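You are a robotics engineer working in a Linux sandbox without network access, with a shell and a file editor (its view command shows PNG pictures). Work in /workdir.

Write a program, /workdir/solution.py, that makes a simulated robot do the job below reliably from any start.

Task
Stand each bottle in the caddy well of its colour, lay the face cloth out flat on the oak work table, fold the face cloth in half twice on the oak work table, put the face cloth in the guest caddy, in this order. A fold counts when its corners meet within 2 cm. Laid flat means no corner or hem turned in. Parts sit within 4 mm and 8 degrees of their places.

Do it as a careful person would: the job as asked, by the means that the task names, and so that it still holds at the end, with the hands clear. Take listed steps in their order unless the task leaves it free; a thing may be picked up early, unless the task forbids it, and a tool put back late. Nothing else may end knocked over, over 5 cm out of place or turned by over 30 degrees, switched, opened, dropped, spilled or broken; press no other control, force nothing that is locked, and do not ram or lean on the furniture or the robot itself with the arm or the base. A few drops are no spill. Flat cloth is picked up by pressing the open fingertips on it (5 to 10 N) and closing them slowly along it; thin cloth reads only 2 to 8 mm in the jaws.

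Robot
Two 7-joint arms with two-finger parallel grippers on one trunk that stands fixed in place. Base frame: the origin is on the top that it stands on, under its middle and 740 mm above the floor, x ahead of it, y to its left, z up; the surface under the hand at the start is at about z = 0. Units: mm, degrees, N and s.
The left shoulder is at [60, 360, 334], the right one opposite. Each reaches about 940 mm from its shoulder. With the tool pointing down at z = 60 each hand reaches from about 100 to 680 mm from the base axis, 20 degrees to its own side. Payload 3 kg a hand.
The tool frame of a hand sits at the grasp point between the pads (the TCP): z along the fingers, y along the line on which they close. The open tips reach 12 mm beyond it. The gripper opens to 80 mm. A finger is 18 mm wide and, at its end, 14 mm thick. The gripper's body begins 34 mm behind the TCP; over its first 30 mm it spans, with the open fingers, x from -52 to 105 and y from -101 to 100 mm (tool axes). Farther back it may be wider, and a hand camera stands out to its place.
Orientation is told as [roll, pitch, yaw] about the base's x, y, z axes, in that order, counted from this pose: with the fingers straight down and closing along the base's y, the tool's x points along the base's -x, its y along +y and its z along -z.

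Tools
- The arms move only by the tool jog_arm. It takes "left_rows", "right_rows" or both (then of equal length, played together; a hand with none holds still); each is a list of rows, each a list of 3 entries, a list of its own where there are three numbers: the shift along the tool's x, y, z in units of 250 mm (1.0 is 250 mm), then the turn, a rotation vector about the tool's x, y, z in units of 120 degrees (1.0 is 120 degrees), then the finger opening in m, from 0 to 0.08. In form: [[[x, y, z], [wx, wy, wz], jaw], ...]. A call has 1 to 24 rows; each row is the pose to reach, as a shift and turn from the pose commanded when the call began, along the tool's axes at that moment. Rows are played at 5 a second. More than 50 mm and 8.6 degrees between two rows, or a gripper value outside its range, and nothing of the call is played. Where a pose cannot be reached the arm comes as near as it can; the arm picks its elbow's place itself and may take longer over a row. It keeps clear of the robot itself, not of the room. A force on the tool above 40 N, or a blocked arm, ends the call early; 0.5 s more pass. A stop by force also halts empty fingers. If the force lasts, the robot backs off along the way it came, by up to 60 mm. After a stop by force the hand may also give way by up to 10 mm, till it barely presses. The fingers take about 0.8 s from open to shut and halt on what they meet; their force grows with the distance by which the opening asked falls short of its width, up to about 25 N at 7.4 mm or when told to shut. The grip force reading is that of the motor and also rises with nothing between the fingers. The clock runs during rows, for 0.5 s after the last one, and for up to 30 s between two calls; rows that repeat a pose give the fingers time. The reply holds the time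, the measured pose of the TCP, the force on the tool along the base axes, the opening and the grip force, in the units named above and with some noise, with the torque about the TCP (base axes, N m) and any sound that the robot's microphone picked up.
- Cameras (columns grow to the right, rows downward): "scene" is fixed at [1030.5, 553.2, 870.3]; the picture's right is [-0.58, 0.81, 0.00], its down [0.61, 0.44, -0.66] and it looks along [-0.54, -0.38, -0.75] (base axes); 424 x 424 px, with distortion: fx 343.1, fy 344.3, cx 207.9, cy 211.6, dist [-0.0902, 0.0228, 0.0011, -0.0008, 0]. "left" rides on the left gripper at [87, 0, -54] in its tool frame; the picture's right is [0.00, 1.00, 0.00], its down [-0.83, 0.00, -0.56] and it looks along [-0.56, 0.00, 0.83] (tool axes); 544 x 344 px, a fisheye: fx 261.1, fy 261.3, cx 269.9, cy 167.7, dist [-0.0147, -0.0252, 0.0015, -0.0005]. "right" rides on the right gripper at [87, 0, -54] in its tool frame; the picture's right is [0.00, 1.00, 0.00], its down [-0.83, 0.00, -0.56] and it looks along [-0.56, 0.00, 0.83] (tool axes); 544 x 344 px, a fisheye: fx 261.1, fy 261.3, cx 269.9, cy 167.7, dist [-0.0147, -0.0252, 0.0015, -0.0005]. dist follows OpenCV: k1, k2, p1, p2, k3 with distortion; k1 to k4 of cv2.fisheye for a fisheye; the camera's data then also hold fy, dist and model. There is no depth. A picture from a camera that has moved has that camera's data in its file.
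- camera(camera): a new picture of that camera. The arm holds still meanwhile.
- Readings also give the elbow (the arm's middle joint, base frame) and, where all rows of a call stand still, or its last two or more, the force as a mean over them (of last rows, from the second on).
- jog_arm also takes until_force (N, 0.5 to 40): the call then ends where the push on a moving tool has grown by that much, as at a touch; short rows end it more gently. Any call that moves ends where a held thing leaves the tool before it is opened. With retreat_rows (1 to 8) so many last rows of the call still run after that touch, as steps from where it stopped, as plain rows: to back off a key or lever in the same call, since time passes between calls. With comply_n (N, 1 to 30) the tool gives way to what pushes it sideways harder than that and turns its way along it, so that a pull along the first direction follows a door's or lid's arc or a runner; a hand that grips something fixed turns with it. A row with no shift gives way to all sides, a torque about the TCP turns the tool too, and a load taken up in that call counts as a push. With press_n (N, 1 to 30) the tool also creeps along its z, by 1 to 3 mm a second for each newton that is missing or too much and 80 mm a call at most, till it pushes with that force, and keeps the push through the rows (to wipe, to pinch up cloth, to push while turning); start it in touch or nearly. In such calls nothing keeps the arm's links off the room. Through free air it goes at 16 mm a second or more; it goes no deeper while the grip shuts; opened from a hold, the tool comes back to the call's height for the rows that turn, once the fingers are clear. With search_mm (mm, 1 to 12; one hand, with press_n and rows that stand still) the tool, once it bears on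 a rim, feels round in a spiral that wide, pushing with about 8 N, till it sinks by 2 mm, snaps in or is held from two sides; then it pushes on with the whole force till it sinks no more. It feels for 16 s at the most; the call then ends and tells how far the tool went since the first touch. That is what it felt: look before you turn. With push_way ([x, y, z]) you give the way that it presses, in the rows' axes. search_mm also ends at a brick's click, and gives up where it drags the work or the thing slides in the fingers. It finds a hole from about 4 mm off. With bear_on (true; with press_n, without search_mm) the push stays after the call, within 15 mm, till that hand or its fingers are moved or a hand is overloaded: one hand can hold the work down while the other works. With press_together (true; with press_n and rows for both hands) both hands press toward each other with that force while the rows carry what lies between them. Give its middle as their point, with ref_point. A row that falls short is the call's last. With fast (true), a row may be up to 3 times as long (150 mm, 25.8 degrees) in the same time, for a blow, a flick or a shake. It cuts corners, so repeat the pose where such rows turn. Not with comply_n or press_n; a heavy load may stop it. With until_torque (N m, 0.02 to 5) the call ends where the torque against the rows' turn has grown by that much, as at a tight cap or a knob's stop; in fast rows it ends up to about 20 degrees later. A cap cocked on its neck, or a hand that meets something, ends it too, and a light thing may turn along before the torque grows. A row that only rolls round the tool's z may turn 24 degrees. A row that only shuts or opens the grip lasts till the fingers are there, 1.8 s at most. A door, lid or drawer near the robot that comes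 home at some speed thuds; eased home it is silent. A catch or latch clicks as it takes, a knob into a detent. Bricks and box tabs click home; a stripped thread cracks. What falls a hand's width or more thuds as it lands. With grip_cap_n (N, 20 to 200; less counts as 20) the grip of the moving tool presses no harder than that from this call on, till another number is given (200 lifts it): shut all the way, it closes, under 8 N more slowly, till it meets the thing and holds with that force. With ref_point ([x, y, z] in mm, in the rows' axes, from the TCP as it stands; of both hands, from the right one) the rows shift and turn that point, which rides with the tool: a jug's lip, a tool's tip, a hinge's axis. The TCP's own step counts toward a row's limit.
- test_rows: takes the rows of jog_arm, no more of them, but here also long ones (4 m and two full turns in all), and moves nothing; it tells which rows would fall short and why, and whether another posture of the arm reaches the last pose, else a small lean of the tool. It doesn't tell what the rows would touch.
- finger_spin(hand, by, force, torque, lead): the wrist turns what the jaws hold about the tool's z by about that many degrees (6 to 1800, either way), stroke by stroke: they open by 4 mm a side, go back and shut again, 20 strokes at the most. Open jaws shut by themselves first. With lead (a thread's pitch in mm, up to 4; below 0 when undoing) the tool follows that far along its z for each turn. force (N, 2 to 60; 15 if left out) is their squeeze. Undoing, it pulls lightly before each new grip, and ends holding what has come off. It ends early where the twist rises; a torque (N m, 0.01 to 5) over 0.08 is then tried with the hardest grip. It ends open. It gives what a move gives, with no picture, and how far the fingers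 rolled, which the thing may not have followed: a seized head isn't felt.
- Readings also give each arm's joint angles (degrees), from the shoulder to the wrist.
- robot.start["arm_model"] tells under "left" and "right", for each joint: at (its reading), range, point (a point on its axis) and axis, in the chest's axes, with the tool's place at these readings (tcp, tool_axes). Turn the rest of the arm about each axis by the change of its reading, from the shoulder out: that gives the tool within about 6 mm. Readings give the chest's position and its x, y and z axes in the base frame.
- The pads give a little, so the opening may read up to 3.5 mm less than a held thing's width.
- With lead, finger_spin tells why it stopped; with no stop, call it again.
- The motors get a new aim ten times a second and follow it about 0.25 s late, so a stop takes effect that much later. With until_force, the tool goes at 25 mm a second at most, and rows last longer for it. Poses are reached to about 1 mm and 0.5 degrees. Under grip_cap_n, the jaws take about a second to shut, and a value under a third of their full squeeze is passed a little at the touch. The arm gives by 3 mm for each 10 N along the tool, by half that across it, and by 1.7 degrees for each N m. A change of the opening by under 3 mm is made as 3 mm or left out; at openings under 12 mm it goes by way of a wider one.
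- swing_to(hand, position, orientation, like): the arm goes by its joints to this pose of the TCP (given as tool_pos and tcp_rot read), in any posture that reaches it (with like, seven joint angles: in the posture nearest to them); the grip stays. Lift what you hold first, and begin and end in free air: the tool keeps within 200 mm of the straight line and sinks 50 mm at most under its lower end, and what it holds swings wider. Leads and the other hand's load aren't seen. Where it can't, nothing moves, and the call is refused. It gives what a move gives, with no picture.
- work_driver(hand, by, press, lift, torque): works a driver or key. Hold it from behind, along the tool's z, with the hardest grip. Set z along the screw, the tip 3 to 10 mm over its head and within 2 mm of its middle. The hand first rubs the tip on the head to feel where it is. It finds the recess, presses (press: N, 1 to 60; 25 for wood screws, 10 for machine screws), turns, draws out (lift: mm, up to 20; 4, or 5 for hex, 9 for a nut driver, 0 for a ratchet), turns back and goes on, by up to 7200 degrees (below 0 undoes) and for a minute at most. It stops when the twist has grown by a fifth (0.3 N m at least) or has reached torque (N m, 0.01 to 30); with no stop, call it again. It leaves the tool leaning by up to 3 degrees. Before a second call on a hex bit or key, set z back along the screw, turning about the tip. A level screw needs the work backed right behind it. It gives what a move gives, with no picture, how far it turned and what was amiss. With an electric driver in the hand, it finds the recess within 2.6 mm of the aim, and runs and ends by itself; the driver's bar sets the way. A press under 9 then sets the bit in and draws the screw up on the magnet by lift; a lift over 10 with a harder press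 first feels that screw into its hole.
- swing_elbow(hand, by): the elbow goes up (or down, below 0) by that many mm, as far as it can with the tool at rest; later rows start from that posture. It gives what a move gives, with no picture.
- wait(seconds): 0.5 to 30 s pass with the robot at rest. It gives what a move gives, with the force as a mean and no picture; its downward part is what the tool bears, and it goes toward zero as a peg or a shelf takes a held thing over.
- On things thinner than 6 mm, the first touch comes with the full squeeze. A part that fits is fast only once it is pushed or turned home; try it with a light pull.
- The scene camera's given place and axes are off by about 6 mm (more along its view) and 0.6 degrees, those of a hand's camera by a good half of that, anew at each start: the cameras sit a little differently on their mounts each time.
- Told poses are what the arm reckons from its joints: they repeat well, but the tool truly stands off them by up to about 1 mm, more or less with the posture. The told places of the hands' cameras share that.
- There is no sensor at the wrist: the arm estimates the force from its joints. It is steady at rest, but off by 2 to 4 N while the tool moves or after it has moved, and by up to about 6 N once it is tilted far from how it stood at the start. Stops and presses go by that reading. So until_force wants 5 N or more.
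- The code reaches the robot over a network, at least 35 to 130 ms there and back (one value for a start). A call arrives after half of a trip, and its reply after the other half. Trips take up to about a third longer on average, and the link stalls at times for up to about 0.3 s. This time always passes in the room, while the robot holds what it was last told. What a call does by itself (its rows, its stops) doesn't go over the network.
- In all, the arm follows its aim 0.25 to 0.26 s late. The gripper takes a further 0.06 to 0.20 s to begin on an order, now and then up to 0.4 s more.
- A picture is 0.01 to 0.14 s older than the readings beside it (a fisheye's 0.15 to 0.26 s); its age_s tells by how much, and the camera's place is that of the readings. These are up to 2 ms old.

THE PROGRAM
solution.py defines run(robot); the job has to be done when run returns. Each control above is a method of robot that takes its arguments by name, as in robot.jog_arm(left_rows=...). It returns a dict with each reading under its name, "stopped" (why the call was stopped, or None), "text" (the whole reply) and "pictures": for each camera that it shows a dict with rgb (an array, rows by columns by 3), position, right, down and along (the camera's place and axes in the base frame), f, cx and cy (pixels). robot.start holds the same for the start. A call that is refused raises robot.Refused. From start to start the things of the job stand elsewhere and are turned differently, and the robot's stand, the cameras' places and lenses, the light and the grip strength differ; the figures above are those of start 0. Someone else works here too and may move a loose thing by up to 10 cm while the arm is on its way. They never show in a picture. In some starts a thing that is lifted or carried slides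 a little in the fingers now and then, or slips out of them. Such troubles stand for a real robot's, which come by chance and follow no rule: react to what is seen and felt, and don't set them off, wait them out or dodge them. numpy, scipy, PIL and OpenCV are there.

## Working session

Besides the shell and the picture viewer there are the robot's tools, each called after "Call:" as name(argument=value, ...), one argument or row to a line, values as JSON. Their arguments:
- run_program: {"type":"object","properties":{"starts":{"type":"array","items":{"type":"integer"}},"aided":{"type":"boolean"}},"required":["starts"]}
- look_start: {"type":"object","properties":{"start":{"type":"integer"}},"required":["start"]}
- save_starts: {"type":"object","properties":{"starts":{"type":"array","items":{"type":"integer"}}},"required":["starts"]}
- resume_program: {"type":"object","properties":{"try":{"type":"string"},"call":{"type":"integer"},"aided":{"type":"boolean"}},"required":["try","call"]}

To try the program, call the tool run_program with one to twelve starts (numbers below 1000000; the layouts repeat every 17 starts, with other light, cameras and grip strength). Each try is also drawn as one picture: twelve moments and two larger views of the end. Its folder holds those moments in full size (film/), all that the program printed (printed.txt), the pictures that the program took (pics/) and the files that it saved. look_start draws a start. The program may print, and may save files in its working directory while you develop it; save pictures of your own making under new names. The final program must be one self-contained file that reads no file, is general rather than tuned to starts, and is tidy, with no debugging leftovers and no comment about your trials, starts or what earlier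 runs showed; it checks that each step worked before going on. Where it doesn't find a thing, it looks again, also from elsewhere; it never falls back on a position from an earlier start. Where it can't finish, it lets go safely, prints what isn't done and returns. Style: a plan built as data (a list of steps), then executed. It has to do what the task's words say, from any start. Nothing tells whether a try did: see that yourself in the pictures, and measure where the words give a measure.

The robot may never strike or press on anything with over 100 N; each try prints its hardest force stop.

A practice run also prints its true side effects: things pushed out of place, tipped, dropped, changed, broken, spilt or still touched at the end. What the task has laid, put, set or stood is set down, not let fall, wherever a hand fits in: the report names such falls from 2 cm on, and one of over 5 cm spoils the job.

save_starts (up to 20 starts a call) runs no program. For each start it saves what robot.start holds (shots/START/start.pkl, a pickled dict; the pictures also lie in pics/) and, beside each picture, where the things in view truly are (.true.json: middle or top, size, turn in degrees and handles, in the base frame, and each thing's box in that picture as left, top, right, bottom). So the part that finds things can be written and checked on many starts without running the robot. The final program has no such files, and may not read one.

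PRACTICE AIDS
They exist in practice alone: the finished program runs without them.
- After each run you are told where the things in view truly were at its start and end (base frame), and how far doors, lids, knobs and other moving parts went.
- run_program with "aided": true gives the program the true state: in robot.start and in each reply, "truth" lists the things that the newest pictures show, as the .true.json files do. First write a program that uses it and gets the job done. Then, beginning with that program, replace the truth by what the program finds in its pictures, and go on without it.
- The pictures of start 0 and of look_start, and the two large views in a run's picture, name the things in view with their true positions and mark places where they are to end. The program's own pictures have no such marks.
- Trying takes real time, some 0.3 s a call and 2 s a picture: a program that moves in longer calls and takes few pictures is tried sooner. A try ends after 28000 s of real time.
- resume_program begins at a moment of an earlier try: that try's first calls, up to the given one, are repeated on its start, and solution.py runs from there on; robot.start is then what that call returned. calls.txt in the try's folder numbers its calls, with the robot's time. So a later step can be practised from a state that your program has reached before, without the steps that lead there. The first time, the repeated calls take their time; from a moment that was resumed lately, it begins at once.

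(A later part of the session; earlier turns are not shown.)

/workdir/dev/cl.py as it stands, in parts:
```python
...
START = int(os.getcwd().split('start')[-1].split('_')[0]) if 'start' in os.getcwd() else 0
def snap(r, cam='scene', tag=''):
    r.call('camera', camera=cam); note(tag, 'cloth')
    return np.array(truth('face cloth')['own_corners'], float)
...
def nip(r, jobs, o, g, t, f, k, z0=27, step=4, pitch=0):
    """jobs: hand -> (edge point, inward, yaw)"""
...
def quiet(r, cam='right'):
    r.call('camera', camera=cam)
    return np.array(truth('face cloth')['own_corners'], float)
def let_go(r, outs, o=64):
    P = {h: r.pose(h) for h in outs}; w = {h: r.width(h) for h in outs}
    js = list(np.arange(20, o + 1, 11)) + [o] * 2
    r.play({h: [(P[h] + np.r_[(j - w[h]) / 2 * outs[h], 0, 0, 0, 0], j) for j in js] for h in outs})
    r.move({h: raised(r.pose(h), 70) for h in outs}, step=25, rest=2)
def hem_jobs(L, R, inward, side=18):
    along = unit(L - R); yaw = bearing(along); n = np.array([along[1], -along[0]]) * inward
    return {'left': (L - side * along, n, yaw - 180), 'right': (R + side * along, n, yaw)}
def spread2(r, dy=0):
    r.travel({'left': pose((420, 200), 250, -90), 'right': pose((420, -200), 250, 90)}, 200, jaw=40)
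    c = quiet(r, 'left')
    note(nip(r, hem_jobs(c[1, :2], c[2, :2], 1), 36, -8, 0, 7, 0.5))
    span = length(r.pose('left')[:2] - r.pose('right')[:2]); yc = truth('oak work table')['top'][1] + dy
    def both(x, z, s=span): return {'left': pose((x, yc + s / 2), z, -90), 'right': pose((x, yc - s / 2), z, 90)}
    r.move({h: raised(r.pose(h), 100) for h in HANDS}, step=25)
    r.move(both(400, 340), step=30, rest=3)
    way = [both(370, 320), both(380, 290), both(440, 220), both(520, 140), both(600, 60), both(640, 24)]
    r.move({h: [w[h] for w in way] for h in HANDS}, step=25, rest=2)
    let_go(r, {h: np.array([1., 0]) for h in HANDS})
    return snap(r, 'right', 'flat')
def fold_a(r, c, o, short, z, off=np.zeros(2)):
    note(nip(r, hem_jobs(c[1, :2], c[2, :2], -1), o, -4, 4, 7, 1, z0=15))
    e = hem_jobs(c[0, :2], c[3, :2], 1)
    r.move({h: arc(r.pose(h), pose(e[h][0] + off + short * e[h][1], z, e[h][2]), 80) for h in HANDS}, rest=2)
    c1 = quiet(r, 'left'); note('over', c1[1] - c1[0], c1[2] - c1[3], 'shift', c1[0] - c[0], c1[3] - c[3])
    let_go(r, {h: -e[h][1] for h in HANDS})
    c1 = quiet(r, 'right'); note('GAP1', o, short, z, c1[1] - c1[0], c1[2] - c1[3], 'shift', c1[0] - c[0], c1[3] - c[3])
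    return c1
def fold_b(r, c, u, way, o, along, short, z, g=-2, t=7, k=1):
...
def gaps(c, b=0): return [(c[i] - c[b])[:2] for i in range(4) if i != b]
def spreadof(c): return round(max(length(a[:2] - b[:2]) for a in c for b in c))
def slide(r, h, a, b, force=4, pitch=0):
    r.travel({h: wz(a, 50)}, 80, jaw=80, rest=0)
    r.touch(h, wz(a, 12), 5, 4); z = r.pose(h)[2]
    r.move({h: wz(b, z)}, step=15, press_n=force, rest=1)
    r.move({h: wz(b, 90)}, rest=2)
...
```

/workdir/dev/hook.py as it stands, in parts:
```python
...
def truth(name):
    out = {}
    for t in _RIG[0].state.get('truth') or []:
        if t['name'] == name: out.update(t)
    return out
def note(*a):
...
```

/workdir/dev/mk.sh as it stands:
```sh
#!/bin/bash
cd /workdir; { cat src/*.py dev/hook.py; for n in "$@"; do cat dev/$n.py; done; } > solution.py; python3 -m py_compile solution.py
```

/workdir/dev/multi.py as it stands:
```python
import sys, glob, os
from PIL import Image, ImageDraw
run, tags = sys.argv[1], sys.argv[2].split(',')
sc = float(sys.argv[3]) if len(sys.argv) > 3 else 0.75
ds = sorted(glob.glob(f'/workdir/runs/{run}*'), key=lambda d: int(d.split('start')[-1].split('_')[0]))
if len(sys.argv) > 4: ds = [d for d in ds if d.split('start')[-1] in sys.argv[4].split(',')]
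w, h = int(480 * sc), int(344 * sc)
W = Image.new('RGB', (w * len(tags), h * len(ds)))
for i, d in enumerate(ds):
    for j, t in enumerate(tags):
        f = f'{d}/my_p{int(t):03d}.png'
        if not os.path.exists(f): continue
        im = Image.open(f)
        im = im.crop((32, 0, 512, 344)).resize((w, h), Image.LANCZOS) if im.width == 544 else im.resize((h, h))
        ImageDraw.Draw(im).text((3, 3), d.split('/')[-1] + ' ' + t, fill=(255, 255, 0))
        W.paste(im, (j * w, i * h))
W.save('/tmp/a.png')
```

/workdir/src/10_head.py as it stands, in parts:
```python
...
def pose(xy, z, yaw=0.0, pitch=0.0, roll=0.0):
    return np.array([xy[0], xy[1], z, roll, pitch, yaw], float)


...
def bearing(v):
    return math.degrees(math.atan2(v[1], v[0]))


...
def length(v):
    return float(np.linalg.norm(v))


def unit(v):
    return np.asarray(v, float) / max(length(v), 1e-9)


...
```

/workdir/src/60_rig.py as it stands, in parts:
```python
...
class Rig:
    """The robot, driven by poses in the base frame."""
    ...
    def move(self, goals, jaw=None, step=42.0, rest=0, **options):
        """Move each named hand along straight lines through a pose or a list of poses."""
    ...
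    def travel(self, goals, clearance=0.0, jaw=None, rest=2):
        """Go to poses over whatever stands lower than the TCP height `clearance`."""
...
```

Call:
run_program(
  starts=[0,17,34,51,68,85],
  aided=true,
)

```text
start 0: the program ran to its end; ended at 90 s after 49 calls; force stops 0; side effects: none; picture: runs/014_start0/film.png
truly, at the start (base frame, mm): after sun bottle middle [363.0, 375.0, 44.0], turned -102.0 degrees; bath foam bottle middle [443.0, 255.0, 44.0], turned -93.0 degrees; hand wash bottle middle [504.0, 411.0, 39.0], turned 60.0 degrees; bath salts bottle middle [363.0, 255.0, 37.0], turned -75.0 degrees; shampoo bottle middle [403.0, 315.0, 44.0], turned -66.0 degrees; face cloth middle [416.0, -17.0, 12.0], its own corners [[471.0, 97.0, 3.0], [387.0, 151.0, 3.0], [327.0, -131.0, 10.0], [445.0, -185.0, 3.0]], 43% lying open; oak work table top [353.0, 0.0, 0.0], turned -90.0 degrees; guest caddy top [340.0, -325.0, 5.0], turned -90.0 degrees; toiletries tray middle [403.0, 315.0, 6.0], turned -90.0 degrees; yellow t-shirt middle [641.0, -371.0, 32.0], its own corners (two of the hem, then the upper outer ends) [[562.0, -376.0, 1.0], [634.0, -367.0, 1.0], [690.0, -469.0, 1.0], [586.0, -294.0, 1.0]], the middle of its top edge [725.0, -393.0, 5.0], 20% lying open
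truly, at the end (base frame, mm): bath foam bottle middle [443.0, 255.0, 44.0], turned -93.0 degrees; hand wash bottle middle [504.0, 411.0, 39.0], turned 60.0 degrees; bath salts bottle middle [363.0, 255.0, 37.0], turned -75.0 degrees; face cloth middle [345.0, -313.0, 19.0], its own corners [[293.0, -221.0, 9.0], [299.0, -224.0, 18.0], [293.0, -221.0, 29.0], [291.0, -248.0, 28.0]], 27% lying open; oak work table top [353.0, 0.0, 0.0], turned -90.0 degrees; guest caddy top [340.0, -329.0, 5.0], turned -90.0 degrees; guest caddy middle [377.0, -329.0, 14.0], turned -90.0 degrees; toiletries tray middle [403.0, 315.0, 6.0], turned -90.0 degrees; yellow t-shirt middle [641.0, -371.0, 32.0], its own corners (two of the hem, then the upper outer ends) [[562.0, -376.0, 1.0], [634.0, -367.0, 1.0], [690.0, -469.0, 1.0], [586.0, -294.0, 1.0]], the middle of its top edge [725.0, -393.0, 5.0], 20% lying open; clock dial tray middle [553.0, -390.0, -180.0], turned -90.0 degrees

start 17: the program ran to its end; ended at 95 s after 49 calls; force stops 0; side effects: none; picture: runs/014_start17/film.png
truly, at the start (base frame, mm): after sun bottle middle [363.0, 375.0, 44.0], turned -102.0 degrees; bath foam bottle middle [443.0, 255.0, 44.0], turned -93.0 degrees; hand wash bottle middle [504.0, 411.0, 39.0], turned 60.0 degrees; bath salts bottle middle [363.0, 255.0, 37.0], turned -75.0 degrees; shampoo bottle middle [403.0, 315.0, 44.0], turned -66.0 degrees; face cloth middle [416.0, -17.0, 12.0], its own corners [[471.0, 97.0, 3.0], [387.0, 151.0, 3.0], [327.0, -131.0, 10.0], [445.0, -185.0, 3.0]], 43% lying open; oak work table top [353.0, 0.0, 0.0], turned -90.0 degrees; guest caddy top [340.0, -325.0, 5.0], turned -90.0 degrees; toiletries tray middle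 [403.0, 315.0, 6.0], turned -90.0 degrees; yellow t-shirt middle [641.0, -371.0, 32.0], its own corners (two of the hem, then the upper outer ends) [[562.0, -376.0, 1.0], [634.0, -367.0, 1.0], [690.0, -469.0, 1.0], [586.0, -294.0, 1.0]], the middle of its top edge [725.0, -393.0, 5.0], 20% lying open
truly, at the end (base frame, mm): after sun bottle middle [363.0, 375.0, 44.0], turned -102.0 degrees; bath foam bottle middle [443.0, 255.0, 44.0], turned -93.0 degrees; hand wash bottle middle [504.0, 411.0, 39.0], turned 60.0 degrees; bath salts bottle middle [363.0, 255.0, 37.0], turned -75.0 degrees; shampoo bottle middle [403.0, 315.0, 44.0], turned -66.0 degrees; face cloth middle [339.0, -308.0, 18.0], its own corners [[274.0, -224.0, 8.0], [290.0, -228.0, 17.0], [278.0, -220.0, 18.0], [276.0, -237.0, 29.0]], 27% lying open; oak work table top [353.0, 0.0, 0.0], turned -90.0 degrees; guest caddy top [340.0, -325.0, 5.0], turned -90.0 degrees; guest caddy middle [378.0, -325.0, 14.0], turned -90.0 degrees; toiletries tray middle [403.0, 315.0, 6.0], turned -90.0 degrees; yellow t-shirt middle [641.0, -371.0, 32.0], its own corners (two of the hem, then the upper outer ends) [[562.0, -376.0, 1.0], [634.0, -367.0, 1.0], [690.0, -469.0, 1.0], [586.0, -294.0, 1.0]], the middle of its top edge [725.0, -393.0, 5.0], 20% lying open; clock dial tray middle [553.0, -390.0, -180.0], turned -90.0 degrees

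start 34: the program ran to its end; ended at 93 s after 49 calls; force stops 0; side effects: none; picture: runs/014_start34/film.png
truly, at the start (base frame, mm): after sun bottle middle [363.0, 375.0, 44.0], turned -102.0 degrees; bath foam bottle middle [443.0, 255.0, 44.0], turned -93.0 degrees; hand wash bottle middle [504.0, 411.0, 39.0], turned 60.0 degrees; bath salts bottle middle [363.0, 255.0, 37.0], turned -75.0 degrees; shampoo bottle middle [403.0, 315.0, 44.0], turned -66.0 degrees; face cloth middle [416.0, -17.0, 12.0], its own corners [[471.0, 97.0, 3.0], [387.0, 151.0, 3.0], [327.0, -131.0, 10.0], [445.0, -185.0, 3.0]], 43% lying open; oak work table top [353.0, 0.0, 0.0], turned -90.0 degrees; guest caddy top [340.0, -325.0, 5.0], turned -90.0 degrees; toiletries tray middle [403.0, 315.0, 6.0], turned -90.0 degrees
truly, at the end (base frame, mm): after sun bottle middle [363.0, 375.0, 44.0], turned -102.0 degrees; bath foam bottle middle [443.0, 255.0, 44.0], turned -93.0 degrees; hand wash bottle middle [504.0, 411.0, 39.0], turned 60.0 degrees; bath salts bottle middle [363.0, 255.0, 37.0], turned -75.0 degrees; shampoo bottle middle [403.0, 315.0, 44.0], turned -66.0 degrees; face cloth middle [337.0, -305.0, 18.0], its own corners [[269.0, -221.0, 8.0], [275.0, -233.0, 14.0], [265.0, -234.0, 15.0], [260.0, -250.0, 26.0]], 27% lying open; oak work table top [353.0, 0.0, 0.0], turned -90.0 degrees; guest caddy top [340.0, -325.0, 5.0], turned -90.0 degrees; guest caddy middle [378.0, -325.0, 14.0], turned -90.0 degrees; toiletries tray middle [403.0, 315.0, 6.0], turned -90.0 degrees; yellow t-shirt middle [641.0, -371.0, 32.0], its own corners (two of the hem, then the upper outer ends) [[562.0, -376.0, 1.0], [634.0, -367.0, 1.0],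 [690.0, -469.0, 1.0], [586.0, -294.0, 1.0]], the middle of its top edge [725.0, -393.0, 5.0], 20% lying open

start 51: the program ran to its end; ended at 97 s after 49 calls; force stops 0; side effects: none; picture: runs/014_start51/film.png
truly, at the start (base frame, mm): after sun bottle middle [363.0, 375.0, 44.0], turned -102.0 degrees; bath foam bottle middle [443.0, 255.0, 44.0], turned -93.0 degrees; hand wash bottle middle [504.0, 411.0, 39.0], turned 60.0 degrees; bath salts bottle middle [363.0, 255.0, 37.0], turned -75.0 degrees; shampoo bottle middle [403.0, 315.0, 44.0], turned -66.0 degrees; face cloth middle [416.0, -17.0, 12.0], its own corners [[471.0, 97.0, 3.0], [387.0, 151.0, 3.0], [327.0, -131.0, 10.0], [445.0, -185.0, 3.0]], 43% lying open; oak work table top [353.0, 0.0, 0.0], turned -90.0 degrees; guest caddy top [340.0, -325.0, 5.0], turned -90.0 degrees; toiletries tray middle [403.0, 315.0, 6.0], turned -90.0 degrees; yellow t-shirt middle [641.0, -371.0, 32.0], its own corners (two of the hem, then the upper outer ends) [[562.0, -376.0, 1.0], [634.0, -367.0, 1.0], [690.0, -469.0, 1.0], [586.0, -294.0, 1.0]], the middle of its top edge [725.0, -393.0, 5.0], 20% lying open; guest caddy middle [378.0, -325.0, 14.0], turned -90.0 degrees
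truly, at the end (base frame, mm): bath foam bottle middle [443.0, 255.0, 44.0], turned -93.0 degrees; hand wash bottle middle [504.0, 411.0, 39.0], turned 60.0 degrees; bath salts bottle middle [363.0, 255.0, 37.0], turned -75.0 degrees; face cloth middle [331.0, -334.0, 18.0], its own corners [[263.0, -260.0, 8.0], [266.0, -258.0, 14.0], [255.0, -258.0, 15.0], [260.0, -275.0, 27.0]], 27% lying open; oak work table top [353.0, 0.0, 0.0], turned -90.0 degrees; guest caddy top [338.0, -344.0, 5.0], turned -88.0 degrees; guest caddy middle [376.0, -342.0, 14.0], turned -88.0 degrees; toiletries tray middle [403.0, 315.0, 6.0], turned -90.0 degrees; yellow t-shirt middle [641.0, -371.0, 32.0], its own corners (two of the hem, then the upper outer ends) [[562.0, -376.0, 1.0], [634.0, -367.0, 1.0], [690.0, -469.0, 1.0], [586.0, -294.0, 1.0]], the middle of its top edge [725.0, -393.0, 5.0], 20% lying open

start 68: the program ran to its end; ended at 98 s after 49 calls; force stops 0; side effects: none; picture: runs/014_start68/film.png
truly, at the start (base frame, mm): after sun bottle middle [363.0, 375.0, 44.0], turned -102.0 degrees; bath foam bottle middle [443.0, 255.0, 44.0], turned -93.0 degrees; hand wash bottle middle [504.0, 411.0, 39.0], turned 60.0 degrees; bath salts bottle middle [363.0, 255.0, 37.0], turned -75.0 degrees; shampoo bottle middle [403.0, 315.0, 44.0], turned -66.0 degrees; face cloth middle [416.0, -17.0, 12.0], its own corners [[471.0, 97.0, 3.0], [387.0, 151.0, 3.0], [327.0, -131.0, 10.0], [445.0, -185.0, 3.0]], 43% lying open; oak work table top [353.0, 0.0, 0.0], turned -90.0 degrees; guest caddy top [340.0, -325.0, 5.0], turned -90.0 degrees; toiletries tray middle [403.0, 315.0, 6.0], turned -90.0 degrees
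truly, at the end (base frame, mm): after sun bottle middle [363.0, 375.0, 44.0], turned -102.0 degrees; bath foam bottle middle [443.0, 255.0, 44.0], turned -93.0 degrees; hand wash bottle middle [504.0, 411.0, 39.0], turned 60.0 degrees; bath salts bottle middle [363.0, 255.0, 37.0], turned -75.0 degrees; face cloth middle [334.0, -327.0, 18.0], its own corners [[266.0, -241.0, 8.0], [279.0, -243.0, 19.0], [275.0, -243.0, 25.0], [274.0, -260.0, 29.0]], 26% lying open; oak work table top [353.0, 0.0, 0.0], turned -90.0 degrees; guest caddy top [339.0, -331.0, 5.0], turned -89.0 degrees; guest caddy middle [377.0, -331.0, 14.0], turned -89.0 degrees; toiletries tray middle [403.0, 315.0, 6.0], turned -90.0 degrees; yellow t-shirt middle [641.0, -371.0, 32.0], its own corners (two of the hem, then the upper outer ends) [[562.0, -376.0, 1.0], [634.0, -367.0, 1.0], [690.0, -469.0, 1.0], [586.0, -294.0, 1.0]], the middle of its top edge [725.0, -393.0, 5.0], 20% lying open

start 85: the program ran to its end; ended at 92 s after 49 calls; force stops 0; side effects: none; picture: runs/014_start85/film.png
truly, at the start (base frame, mm): after sun bottle middle [363.0, 375.0, 44.0], turned -102.0 degrees; bath foam bottle middle [443.0, 255.0, 44.0], turned -93.0 degrees; hand wash bottle middle [504.0, 411.0, 39.0], turned 60.0 degrees; bath salts bottle middle [363.0, 255.0, 37.0], turned -75.0 degrees; shampoo bottle middle [403.0, 315.0, 44.0], turned -66.0 degrees; face cloth middle [416.0, -17.0, 12.0], its own corners [[471.0, 97.0, 3.0], [387.0, 151.0, 3.0], [327.0, -130.0, 10.0], [445.0, -185.0, 3.0]], 43% lying open; oak work table top [353.0, 0.0, 0.0], turned -90.0 degrees; guest caddy top [341.0, -325.0, 5.0], turned -90.0 degrees; toiletries tray middle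 [403.0, 315.0, 6.0], turned -90.0 degrees; guest caddy middle [378.0, -325.0, 14.0], turned -90.0 degrees; yellow t-shirt middle [641.0, -371.0, 32.0], its own corners (two of the hem, then the upper outer ends) [[562.0, -375.0, 1.0], [634.0, -367.0, 1.0], [690.0, -469.0, 1.0], [586.0, -294.0, 1.0]], the middle of its top edge [725.0, -393.0, 5.0], 20% lying open
truly, at the end (base frame, mm): after sun bottle middle [363.0, 375.0, 44.0], turned -102.0 degrees; bath foam bottle middle [443.0, 255.0, 44.0], turned -93.0 degrees; hand wash bottle middle [504.0, 411.0, 39.0], turned 60.0 degrees; bath salts bottle middle [363.0, 255.0, 37.0], turned -75.0 degrees; shampoo bottle middle [403.0, 315.0, 44.0], turned -66.0 degrees; face cloth middle [346.0, -268.0, 24.0], its own corners [[304.0, -140.0, 3.0], [317.0, -146.0, 17.0], [403.0, -209.0, 64.0], [258.0, -294.0, 8.0]], 35% lying open; oak work table top [353.0, 0.0, 0.0], turned -90.0 degrees; guest caddy top [341.0, -325.0, 5.0], turned -90.0 degrees; guest caddy middle [378.0, -325.0, 14.0], turned -90.0 degrees; toiletries tray middle [403.0, 315.0, 6.0], turned -90.0 degrees; yellow t-shirt middle [641.0, -371.0, 32.0], its own corners (two of the hem, then the upper outer ends) [[562.0, -375.0, 1.0], [634.0, -367.0, 1.0], [690.0, -469.0, 1.0], [586.0, -294.0, 1.0]], the middle of its top edge [725.0, -393.0, 5.0], 20% lying open
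```

```bash
cd /workdir; cat > dev/lg.sh <<'E'
#!/bin/bash
for d in $(ls -d /workdir/runs/$1* | sort -V); do echo "== ${d##*/}"; cut -d' ' -f5- $d/log.txt | grep -E "${2:-.}" | sed -E 's/\. / /g; s/\.\]/]/g; s/ +/ /g; s/\[ /[/g' | cut -c1-${3:-170}; done
E
chmod +x dev/lg.sh; dev/lg.sh 014 "flat|GAP|SLID|NIP|WALL|IN|!|^.'right"; python3 dev/multi.py 014 5,6,8,9,11,12 0.6
```

```text
== 014_start0
flat cloth TRUE [[381, 144, 3], [673, 125, 13], [659, -166, 3], [360, -155, 3]] top 13.0 open 1.0
GAP1 36 26 28 [0 5 8] [-7 8 15] shift [-4 -2 0] [3 0 0] 
{'right': (17.3, 17.0, 8.0)} 
GAP2 1 42 45 26 38 [2 3 24] [-5 15 8] [1 5 6] shift [0 2 0] 
SLID [0 5] [-7 14] [1 2] 16 [-74 73] 
{'right': (24.3, 24.4, 7.0)} 
NIP [0 4] [-8 11] [1 -3] 
WALL [1 1] [-3 7] [-5 -20] 
IN [7 -3] [1 1] [-1 -27] 
GAP3 [6 -3] [0 0] [-2 -27] 27 mid [5 12] 
== 014_start17
flat cloth TRUE [[476, 183, 3], [730, 108, 4], [659, -170, 3], [370, -97, 3]] top 24.0 open 0.95
GAP1 36 26 28 [8 4 15] [-5 8 14] shift [-7 -3 0] [2 -1 0] 
{'right': (18.8, 17.3, 8.3)} 
GAP2 1 42 60 26 38 [0 7 20] [-1 18 10] [7 6 8] shift [0 1 0] 
SLID [4 7] [-6 16] [-3 3] 17 [-71 74] 
{'right': (22.7, 24.3, 9.4)} 
NIP [5 7] [-5 16] [-3 3] 
WALL [11 -4] [1 3] [-1 -8] 
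IN [16 -5] [4 4] [3 -13] 
GAP3 [16 -4] [4 4] [2 -13] 17 mid [-1 17] 
== 014_start34
flat cloth TRUE [[388, 145, 3], [681, 124, 13], [662, -166, 3], [362, -153, 3]] top 13.0 open 1.0
GAP1 36 26 28 [0 5 7] [-7 8 15] shift [-2 0 0] [4 0 0] 
{'right': (18.7, 16.6, 11.5)} 
GAP2 1 42 75 26 38 [-2 1 20] [-5 9 9] [1 5 5] shift [0 0 0] 
SLID [0 5] [-6 9] [-5 -2] 11 [-75 74] 
{'right': (22.8, 22.7, 13.9)} 
NIP [1 5] [-6 8] [-4 -3] 
WALL [6 -4] [-3 -6] [-8 -15] 
IN [7 -12] [-3 -12] [-8 -26] 
GAP3 [6 -12] [-4 -13] [-9 -29] 30 mid [-3 20] 
== 014_start51
flat cloth TRUE [[384, 144, 3], [673, 124, 12], [660, -167, 3], [362, -156, 3]] top 12.0 open 0.99
GAP1 36 26 28 [1 7 7] [-9 9 16] shift [-7 -4 0] [3 -1 0] 
{'right': (17.6, 17.0, 8.4)} 
GAP2 1 42 45 26 38 [0 7 20] [-10 12 6] [1 6 5] shift [-1 -5 0] 
SLID [1 7] [-10 13] [-2 5] 16 [-76 75] 
{'right': (27.5, 25.7, 4.6)} 
NIP [2 6] [-9 12] [-1 2] 
WALL [2 6] [-8 7] [-3 -6] 
IN [3 1] [-8 1] [-2 -16] 
GAP3 [3 2] [-8 2] [-3 -15] 18 mid [-9 -9] 
== 014_start68
flat cloth TRUE [[472, 183, 3], [742, 104, 4], [659, -170, 3], [369, -95, 3]] top 8.0 open 0.98
GAP1 36 26 28 [6 3 20] [-4 8 13] shift [0 0 0] [0 0 0] 
{'right': (19.3, 17.0, 7.0)} 
GAP2 1 42 60 26 38 [-3 2 21] [-3 18 14] [5 6 9] shift [0 0 0] 
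SLID [4 8] [-7 17] [-4 1] 18 [-69 75] 
{'right': (22.7, 23.0, 12.8)} 
NIP [5 7] [-5 17] [-3 1] 
WALL [8 -2] [3 3] [0 -11] 
IN [13 -2] [8 1] [7 -16] 
GAP3 [13 -2] [9 -2] [8 -19] 21 mid [-6 -2] 
== 014_start85
flat cloth TRUE [[468, 174, 3], [721, 109, 3], [660, -172, 3], [368, -107, 3]] top 24.0 open 0.95
GAP1 36 26 28 [7 5 17] [6 12 12] shift [0 0 0] [4 -4 0] 
{'right': (18.7, 17.0, 8.4)} 
GAP2 1 42 75 26 38 [-79 -121 0] [53 11 0] [8 2 17] shift [-5 -3 0] 
SLID [7 4] [46 20] [-56 -145] 194 [-63 84] 
{'right': (26.4, 24.6, 4.3)} 
NIP [8 4] [49 22] [-38 -157] 
WALL [10 0] [66 -46] [-51 -174] 
IN [13 -5] [80 -67] [-46 -154] 
GAP3 [13 -6] [99 -69] [-46 -154] 168 mid [5 57] 
```

View /tmp/a.png

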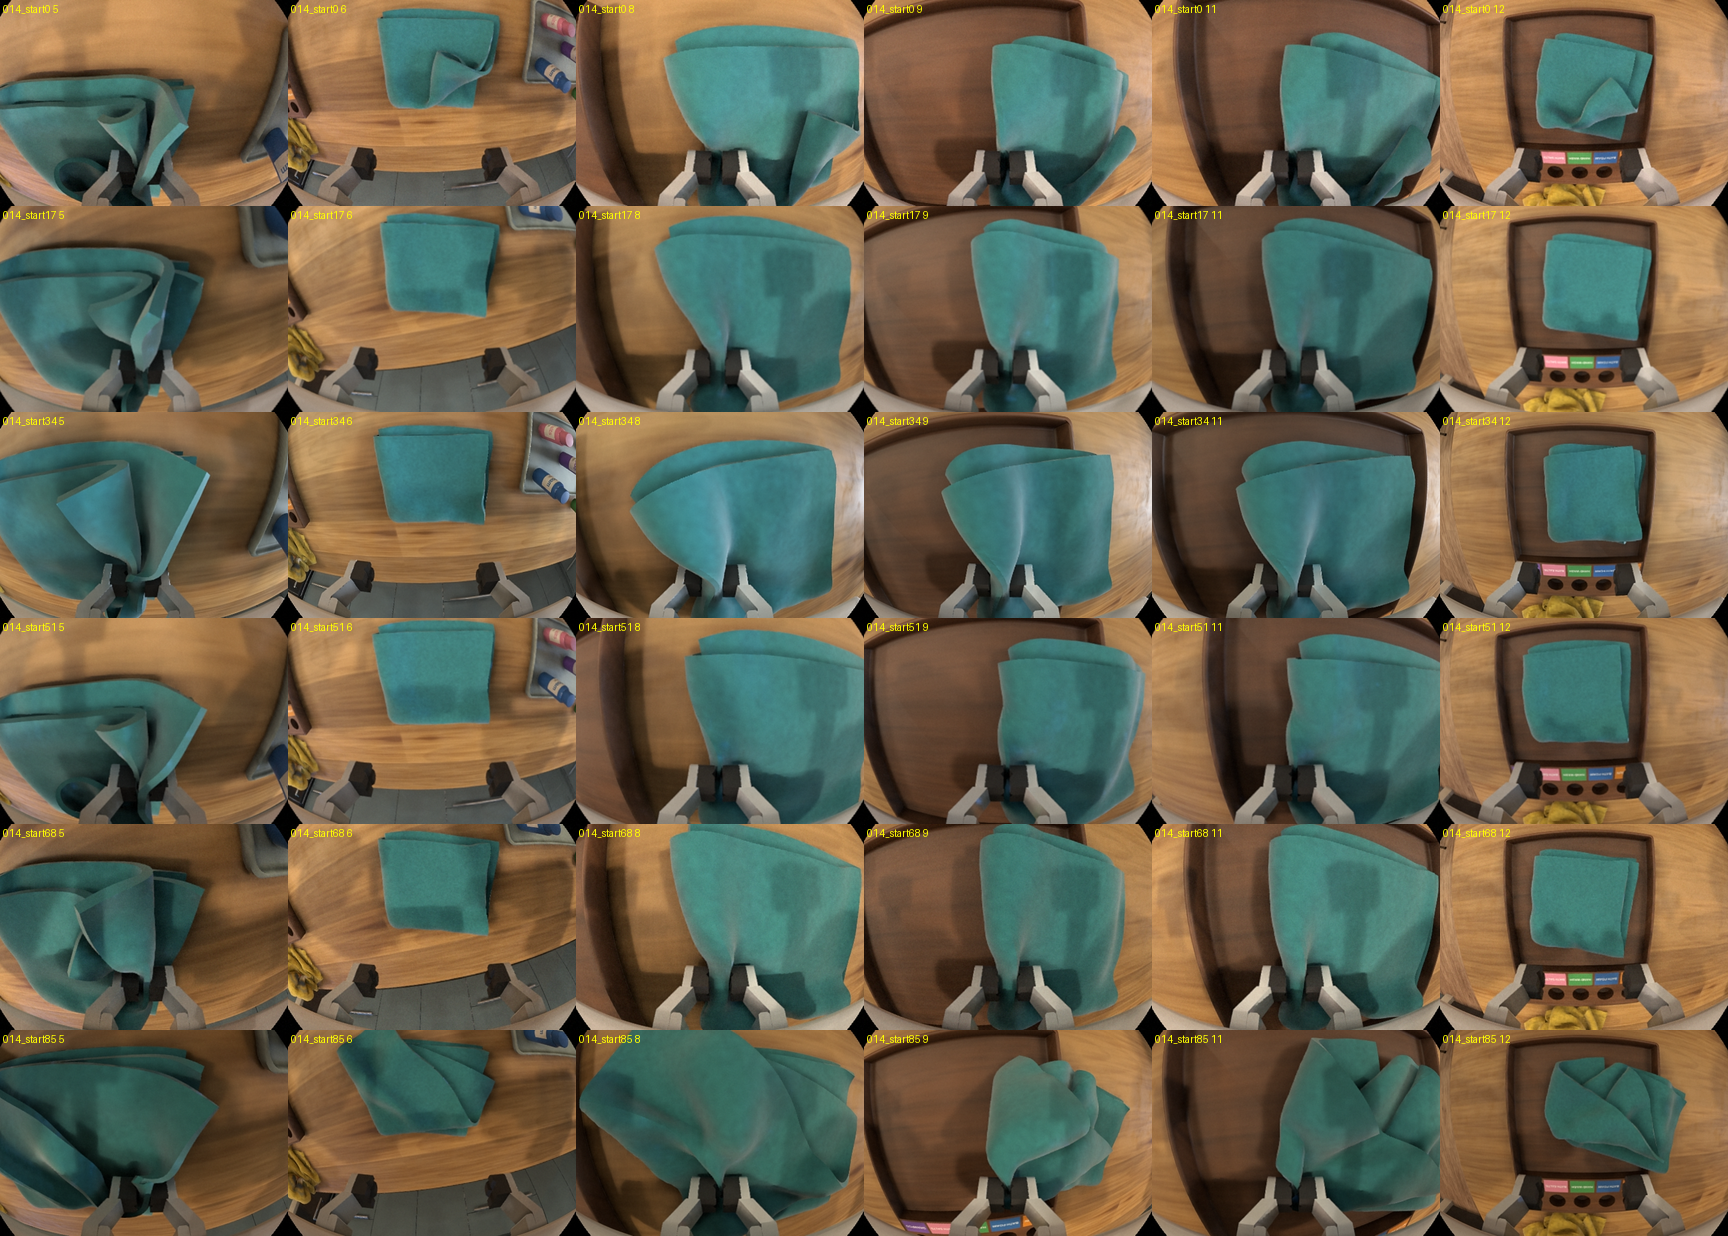

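```bash
cd /workdir; python3 - <<'E'
s=open('dev/cl.py').read()
s=s.replace("""    c = quiet(r, 'left')
    note(nip(r, hem_jobs(c[1, :2], c[2, :2], 1), 36, -8, 0, 7, 0.5))""","""    c = quiet(r, 'left')
    yc = truth('oak work table')['top'][1] + dy
    r.travel({'right': pose((420, -420), 250, 90)}, 200)
    m = (c[1, :2] + c[2, :2]) / 2; v = unit(c[1, :2] - c[2, :2]); m = m + 50 * np.array([v[1], -v[0]])
    slide(r, 'left', pose(m, 0, bearing(v) - 90), pose((420, yc), 0, 0))
    c = snap(r, 'left', 'slid')
    r.travel({'left': pose((420, yc + 140), 150, -90)}, 100)
    note(nip(r, hem_jobs(c[1, :2], c[2, :2], 1), 42, -14, 0, 7, 0))""")
s=s.replace("span = length(r.pose('left')[:2] - r.pose('right')[:2]);","span = 260;")
s+='''
def stow3(r, mid, yaw, o, g, t, k, high, over, pitch=20):
    bay = np.array(truth('guest caddy')['top'][:2])
    st = np.array([bay[0], bay[1] + 240])
    slide(r, 'right', pose(mid, 0, yaw), pose(st, 0, 0))
    c = quiet(r); note('SLID', *gaps(c), spreadof(c), c[0, :2] - st)
    n = np.array([0, 1.]); spine = (c[0, 1] + c[3, 1]) / 2 - 146
    note(nip(r, {'right': (np.array([c[0, 0] + 72, spine]), n, 0)}, o, g, t, 8, k, z0=36, pitch=pitch))
    c1 = quiet(r)
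    p = r.pose('right'); lead = c1[3, 1] - p[1]; wall = bay[1] + 110; note('NIP', *gaps(c1), lead, c[3, 1] - spine - g - o)
    def at(y, z): return np.array([p[0], y, z, *p[3:]])
    r.move({'right': [at(p[1] - 10, high), at(bay[1] + 30, high), at(wall - 30 - lead, high - 10), at(wall - 42 - lead, p[2] + 8)]}, step=15, rest=2); c = quiet(r); note('IN', *gaps(c), c[0, 1] - wall)
    r.move({'right': at(wall + over - lead, p[2] + 8)}, step=6, rest=2); c = quiet(r); note('BACK', *gaps(c), c[0, 1] - wall)
    let_go(r, {'right': -n}, 53)
    c = quiet(r); note('FREE', *gaps(c), c[0, 1] - wall)
    m = np.array(truth('face cloth')['centre'][:2])
    slide(r, 'right', pose(m, 0, 0, 20), pose(bay, 0, 0, 20))
    r.move({'right': pose(bay + [30, 0], 170, 0, 20)}, rest=2)
    c = quiet(r); note('GAP3', *gaps(c), spreadof(c), 'mid', np.array(truth('face cloth')['centre'][:2]) - bay, 'caddy', np.array(truth('guest caddy')['top'][:2]) - bay)
'''
open('dev/cl.py','w').write(s)
E
cat > dev/c6.py <<'E'
def run(robot):
    r = Rig(robot); i = [1, 2, 4, 7, 9, 3].index(START % 17)
    flat = spread2(r, -20)
    u = unit(flat[1, :2] - flat[0, :2] + flat[2, :2] - flat[3, :2]); v = np.array([-u[1], u[0]])
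    c = fold_a(r, flat, 36, 26, 28, 7 * v)
    r.travel({'left': pose((600, 420), 200, -90)}, 120)
    c, mid = fold_b(r, c, u, 1, 48, 66, 33, 38, -4, 9, 1)
    stow3(r, mid, bearing(u), *[(36, -6, 0, 0, 60, 0), (36, -6, 8, 1, 60, 0), (46, -6, 10, 1, 60, 0), (36, -6, 0, 0, 60, 8), (46, -6, 16, 1, 60, 5), (60, -6, 16, 1, 60, 0)][i])
E
dev/mk.sh cl c6
```

```text
(no output)
```

Call:
run_program(
  starts=[1,2,4,7,9,3],
  aided=true,
)

```text
start 1: the program ran to its end; ended at 124 s after 60 calls; force stops 0; side effects: none; picture: runs/015_start1/film.png
truly, at the start (base frame, mm): after sun bottle middle [333.0, 292.0, 44.0], turned -104.0 degrees; bath foam bottle middle [408.0, 169.0, 44.0], turned -95.0 degrees; hand wash bottle middle [413.0, 289.0, 44.0], turned -86.0 degrees; bath salts bottle middle [328.0, 172.0, 37.0], turned -77.0 degrees; shampoo bottle middle [371.0, 231.0, 44.0], turned -68.0 degrees; face cloth middle [306.0, -154.0, 14.0], its own corners [[365.0, -41.0, 3.0], [281.0, 13.0, 3.0], [215.0, -264.0, 11.0], [313.0, -313.0, 35.0]], 41% lying open; oak work table top [303.0, -100.0, 0.0], turned -90.0 degrees; guest caddy top [291.0, -425.0, 5.0], turned -90.0 degrees; toiletries tray middle [371.0, 231.0, 6.0], turned -92.0 degrees; guest caddy middle [328.0, -425.0, 14.0], turned -90.0 degrees; yellow t-shirt middle [591.0, -471.0, 32.0], its own corners (two of the hem, then the upper outer ends) [[512.0, -475.0, 1.0], [584.0, -467.0, 1.0], [640.0, -569.0, 1.0], [536.0, -394.0, 1.0]], the middle of its top edge [675.0, -493.0, 5.0], 20% lying open
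truly, at the end (base frame, mm): after sun bottle middle [333.0, 292.0, 44.0], turned -104.0 degrees; bath foam bottle middle [408.0, 169.0, 44.0], turned -95.0 degrees; hand wash bottle middle [413.0, 289.0, 44.0], turned -86.0 degrees; bath salts bottle middle [328.0, 172.0, 37.0], turned -77.0 degrees; shampoo bottle middle [371.0, 231.0, 44.0], turned -68.0 degrees; face cloth middle [291.0, -404.0, 19.0], its own corners [[222.0, -338.0, 8.0], [225.0, -326.0, 19.0], [217.0, -336.0, 18.0], [225.0, -348.0, 28.0]], 25% lying open; oak work table top [303.0, -100.0, 0.0], turned -90.0 degrees; guest caddy top [290.0, -425.0, 5.0], turned -90.0 degrees; guest caddy middle [328.0, -425.0, 14.0], turned -90.0 degrees; yellow t-shirt middle [591.0, -471.0, 32.0], its own corners (two of the hem, then the upper outer ends) [[512.0, -475.0, 1.0], [584.0, -467.0, 1.0], [640.0, -569.0, 1.0], [536.0, -394.0, 1.0]], the middle of its top edge [675.0, -493.0, 5.0], 20% lying open; toiletries tray middle [371.0, 231.0, 6.0], turned -92.0 degrees

start 2: the program ran to its end; ended at 120 s after 60 calls; force stops 0; side effects: none; picture: runs/015_start2/film.png
truly, at the start (base frame, mm): after sun bottle middle [377.0, 324.0, 44.0], turned -103.0 degrees; bath foam bottle middle [455.0, 202.0, 44.0], turned -94.0 degrees; hand wash bottle middle [481.0, 394.0, 39.0], turned -160.0 degrees; bath salts bottle middle [375.0, 204.0, 37.0], turned -76.0 degrees; shampoo bottle middle [416.0, 263.0, 44.0], turned -67.0 degrees; face cloth middle [364.0, -104.0, 14.0], its own corners [[428.0, 6.0, 3.0], [347.0, 65.0, 3.0], [267.0, -209.0, 11.0], [363.0, -264.0, 36.0]], 42% lying open; oak work table top [353.0, -50.0, 0.0], turned -90.0 degrees; guest caddy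 top [340.0, -375.0, 5.0], turned -90.0 degrees; toiletries tray middle [416.0, 263.0, 6.0], turned -91.0 degrees; guest caddy middle [378.0, -375.0, 14.0], turned -90.0 degrees; yellow t-shirt middle [641.0, -421.0, 32.0], its own corners (two of the hem, then the upper outer ends) [[562.0, -426.0, 1.0], [634.0, -417.0, 1.0], [690.0, -519.0, 1.0], [586.0, -344.0, 1.0]], the middle of its top edge [725.0, -443.0, 5.0], 20% lying open
truly, at the end (base frame, mm): after sun bottle middle [377.0, 324.0, 44.0], turned -103.0 degrees; bath foam bottle middle [455.0, 202.0, 44.0], turned -94.0 degrees; hand wash bottle middle [481.0, 394.0, 39.0], turned -160.0 degrees; bath salts bottle middle [375.0, 204.0, 37.0], turned -76.0 degrees; shampoo bottle middle [416.0, 263.0, 44.0], turned -67.0 degrees; face cloth middle [337.0, -350.0, 21.0], its own corners [[265.0, -273.0, 8.0], [270.0, -276.0, 16.0], [273.0, -278.0, 22.0], [282.0, -301.0, 27.0]], 24% lying open; oak work table top [353.0, -50.0, 0.0], turned -90.0 degrees; guest caddy top [341.0, -379.0, 5.0], turned -89.0 degrees; guest caddy middle [378.0, -378.0, 14.0], turned -89.0 degrees; yellow t-shirt middle [641.0, -421.0, 32.0], its own corners (two of the hem, then the upper outer ends) [[562.0, -426.0, 1.0], [634.0, -417.0, 1.0], [690.0, -519.0, 1.0], [586.0, -344.0, 1.0]], the middle of its top edge [725.0, -443.0, 5.0], 20% lying open; toiletries tray middle [416.0, 263.0, 6.0], turned -91.0 degrees; clock dial tray middle [553.0, -440.0, -180.0], turned -90.0 degrees

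start 4: the program crashed; ended at 90 s after 38 calls; force stops 0; side effects: none; picture: runs/015_start4/film.png
truly, at the start (base frame, mm): after sun bottle middle [363.0, 275.0, 44.0], turned -102.0 degrees; bath foam bottle middle [443.0, 155.0, 44.0], turned -93.0 degrees; hand wash bottle middle [462.0, 367.0, 39.0], turned -19.0 degrees; bath salts bottle middle [363.0, 155.0, 37.0], turned -75.0 degrees; shampoo bottle middle [403.0, 215.0, 44.0], turned -66.0 degrees; face cloth middle [411.0, -97.0, 12.0], its own corners [[455.0, 22.0, 3.0], [367.0, 68.0, 3.0], [332.0, -218.0, 10.0], [455.0, -262.0, 3.0]], 43% lying open; oak work table top [353.0, -100.0, 0.0], turned -90.0 degrees; guest caddy top [341.0, -425.0, 5.0], turned -90.0 degrees; toiletries tray middle [403.0, 215.0, 6.0], turned -90.0 degrees; yellow t-shirt middle [641.0, -471.0, 32.0], its own corners (two of the hem, then the upper outer ends) [[562.0, -475.0, 1.0], [634.0, -467.0, 1.0], [690.0, -569.0, 1.0], [586.0, -394.0, 1.0]], the middle of its top edge [725.0, -493.0, 5.0], 20% lying open; guest caddy middle [378.0, -425.0, 14.0], turned -90.0 degrees
truly, at the end (base frame, mm): after sun bottle middle [363.0, 275.0, 44.0], turned -102.0 degrees; bath foam bottle middle [443.0, 155.0, 44.0], turned -93.0 degrees; hand wash bottle middle [462.0, 367.0, 39.0], turned -19.0 degrees; bath salts bottle middle [363.0, 155.0, 37.0], turned -75.0 degrees; shampoo bottle middle [403.0, 215.0, 44.0], turned -66.0 degrees; face cloth middle [438.0, -28.0, 13.0], its own corners [[371.0, 43.0, 3.0], [371.0, 49.0, 9.0], [363.0, 46.0, 11.0], [372.0, 40.0, 24.0]], 27% lying open; oak work table top [353.0, -100.0, 0.0], turned -90.0 degrees; guest caddy top [341.0, -425.0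, 5.0], turned -90.0 degrees; toiletries tray middle [403.0, 215.0, 6.0], turned -90.0 degrees; clock case tray middle [553.0, -190.0, -180.0], turned -90.0 degrees; guest caddy middle [378.0, -425.0, 14.0], turned -90.0 degrees
Traceback (most recent call last):
  File "solution.py", line 913, in run
    stow3(r, mid, bearing(u), *[(36, -6, 0, 0, 60, 0), (36, -6, 8, 1, 60, 0), (46, -6, 10, 1, 60, 0), (36, -6, 0, 0, 60, 8), (46, -6, 16, 1, 60, 5), (60, -6, 16, 1, 60, 0)][i])
    ~~~~~^^^^^^^^^^^^^^^^^^^^^^^^^^^^^^^^^^^^^^^^^^^^^^^^^^^^^^^^^^^^^^^^^^^^^^^^^^^^^^^^^^^^^^^^^^^^^^^^^^^^^^^^^^^^^^^^^^^^^^^^^^^^^^^^^^^^^^^^^^^^^^^^^^^^^^^^^^^^^^^^^^^^^^^
  File "solution.py", line 889, in stow3
    bay = np.array(truth('guest caddy')['top'][:2])
                   ~~~~~~~~~~~~~~~~~~~~^^^^^^^
KeyError: 'top'

start 7: the program ran to its end; ended at 124 s after 60 calls; force stops 0; side effects: none; picture: runs/015_start7/film.png
truly, at the start (base frame, mm): after sun bottle middle [313.0, 275.0, 44.0], turned -102.0 degrees; bath foam bottle middle [393.0, 155.0, 44.0], turned -93.0 degrees; hand wash bottle middle [385.0, 368.0, 39.0], turned 127.0 degrees; bath salts bottle middle [313.0, 155.0, 37.0], turned -75.0 degrees; shampoo bottle middle [353.0, 215.0, 44.0], turned -66.0 degrees; face cloth middle [338.0, -141.0, 12.0], its own corners [[389.0, -24.0, 3.0], [303.0, 26.0, 3.0], [252.0, -257.0, 10.0], [365.0, -306.0, 6.0]], 42% lying open; oak work table top [303.0, -100.0, 0.0], turned -90.0 degrees; guest caddy top [290.0, -425.0, 5.0], turned -90.0 degrees; toiletries tray middle [353.0, 215.0, 6.0], turned -90.0 degrees
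truly, at the end (base frame, mm): after sun bottle middle [313.0, 275.0, 44.0], turned -102.0 degrees; bath foam bottle middle [393.0, 155.0, 44.0], turned -93.0 degrees; hand wash bottle middle [385.0, 368.0, 39.0], turned 127.0 degrees; bath salts bottle middle [313.0, 155.0, 37.0], turned -75.0 degrees; shampoo bottle middle [353.0, 215.0, 44.0], turned -66.0 degrees; face cloth middle [291.0, -413.0, 26.0], its own corners [[220.0, -362.0, 3.0], [222.0, -359.0, 8.0], [216.0, -362.0, 13.0], [230.0, -369.0, 20.0]], 22% lying open; oak work table top [303.0, -100.0, 0.0], turned -90.0 degrees; guest caddy top [307.0, -518.0, 5.0], turned -78.0 degrees; guest caddy middle [343.0, -510.0, 14.0], turned -78.0 degrees; yellow t-shirt middle [591.0, -471.0, 32.0], its own corners (two of the hem, then the upper outer ends) [[512.0, -475.0, 1.0], [584.0, -467.0, 1.0], [640.0, -569.0, 1.0], [536.0, -394.0, 1.0]], the middle of its top edge [675.0, -493.0, 5.0], 20% lying open; toiletries tray middle [353.0, 215.0, 6.0], turned -90.0 degrees; clock dial tray middle [503.0, -490.0, -180.0], turned -90.0 degrees

start 9: the program ran to its end; ended at 126 s after 60 calls; force stops 0; side effects: none; picture: runs/015_start9/film.png
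truly, at the start (base frame, mm): after sun bottle middle [313.0, 275.0, 44.0], turned -102.0 degrees; bath foam bottle middle [393.0, 155.0, 44.0], turned -93.0 degrees; hand wash bottle middle [454.0, 292.0, 39.0], turned 46.0 degrees; bath salts bottle middle [313.0, 155.0, 37.0], turned -75.0 degrees; shampoo bottle middle [353.0, 215.0, 44.0], turned -66.0 degrees; face cloth middle [322.0, -113.0, 12.0], its own corners [[381.0, -1.0, 3.0], [299.0, 56.0, 4.0], [228.0, -224.0, 10.0], [345.0, -283.0, 3.0]], 43% lying open; oak work table top [303.0, -100.0, 0.0], turned -90.0 degrees; guest caddy top [291.0, -425.0, 5.0], turned -90.0 degrees; toiletries tray middle [353.0, 215.0, 6.0], turned -90.0 degrees; yellow t-shirt middle [591.0, -471.0, 32.0], its own corners (two of the hem, then the upper outer ends) [[512.0, -475.0, 1.0], [584.0, -467.0, 1.0], [640.0, -569.0, 1.0], [536.0, -394.0, 1.0]], the middle of its top edge [675.0, -493.0, 5.0], 20% lying open; guest caddy middle [328.0, -425.0, 14.0], turned -90.0 degrees
truly, at the end (base frame, mm): after sun bottle middle [313.0, 275.0, 44.0], turned -102.0 degrees; bath foam bottle middle [393.0, 155.0, 44.0], turned -93.0 degrees; hand wash bottle middle [454.0, 292.0, 39.0], turned 46.0 degrees; bath salts bottle middle [313.0, 155.0, 37.0], turned -75.0 degrees; shampoo bottle middle [353.0, 215.0, 44.0], turned -66.0 degrees; face cloth middle [286.0, -404.0, 19.0], its own corners [[225.0, -326.0, 8.0], [232.0, -320.0, 15.0], [204.0, -341.0, 13.0], [227.0, -350.0, 27.0]], 27% lying open; oak work table top [303.0, -100.0, 0.0], turned -90.0 degrees; guest caddy top [290.0, -422.0, 5.0], turned -90.0 degrees; guest caddy middle [328.0, -422.0, 14.0], turned -90.0 degrees; yellow t-shirt middle [591.0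, -471.0, 32.0], its own corners (two of the hem, then the upper outer ends) [[512.0, -475.0, 1.0], [584.0, -467.0, 1.0], [640.0, -569.0, 1.0], [536.0, -394.0, 1.0]], the middle of its top edge [675.0, -493.0, 5.0], 20% lying open; toiletries tray middle [353.0, 215.0, 6.0], turned -90.0 degrees

start 3: the program ran to its end; ended at 132 s after 60 calls; force stops 0; side effects: none; picture: runs/015_start3/film.png
truly, at the start (base frame, mm): after sun bottle middle [311.0, 320.0, 44.0], turned -100.0 degrees; bath foam bottle middle [396.0, 203.0, 44.0], turned -91.0 degrees; hand wash bottle middle [405.0, 411.0, 39.0], turned -153.0 degrees; bath salts bottle middle [316.0, 200.0, 37.0], turned -73.0 degrees; shampoo bottle middle [354.0, 262.0, 44.0], turned -64.0 degrees; face cloth middle [315.0, -39.0, 12.0], its own corners [[377.0, 72.0, 3.0], [297.0, 131.0, 3.0], [218.0, -146.0, 10.0], [332.0, -209.0, 3.0]], 42% lying open; oak work table top [303.0, -50.0, 0.0], turned -90.0 degrees; guest caddy top [290.0, -375.0, 5.0], turned -90.0 degrees; toiletries tray middle [354.0, 262.0, 6.0], turned -88.0 degrees
truly, at the end (base frame, mm): after sun bottle middle [311.0, 320.0, 44.0], turned -100.0 degrees; bath foam bottle middle [396.0, 203.0, 44.0], turned -91.0 degrees; hand wash bottle middle [405.0, 411.0, 39.0], turned -153.0 degrees; bath salts bottle middle [316.0, 200.0, 37.0], turned -73.0 degrees; shampoo bottle middle [354.0, 262.0, 44.0], turned -64.0 degrees; face cloth middle [283.0, -353.0, 21.0], its own corners [[228.0, -280.0, 8.0], [239.0, -270.0, 15.0], [211.0, -275.0, 15.0], [225.0, -290.0, 26.0]], 25% lying open; oak work table top [303.0, -50.0, 0.0], turned -90.0 degrees; guest caddy top [290.0, -371.0, 5.0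], turned -91.0 degrees; guest caddy middle [327.0, -372.0, 14.0], turned -91.0 degrees; yellow t-shirt middle [591.0, -421.0, 32.0], its own corners (two of the hem, then the upper outer ends) [[512.0, -426.0, 1.0], [584.0, -417.0, 1.0], [640.0, -519.0, 1.0], [536.0, -344.0, 1.0]], the middle of its top edge [675.0, -443.0, 5.0], 20% lying open; toiletries tray middle [354.0, 262.0, 6.0], turned -88.0 degrees
```

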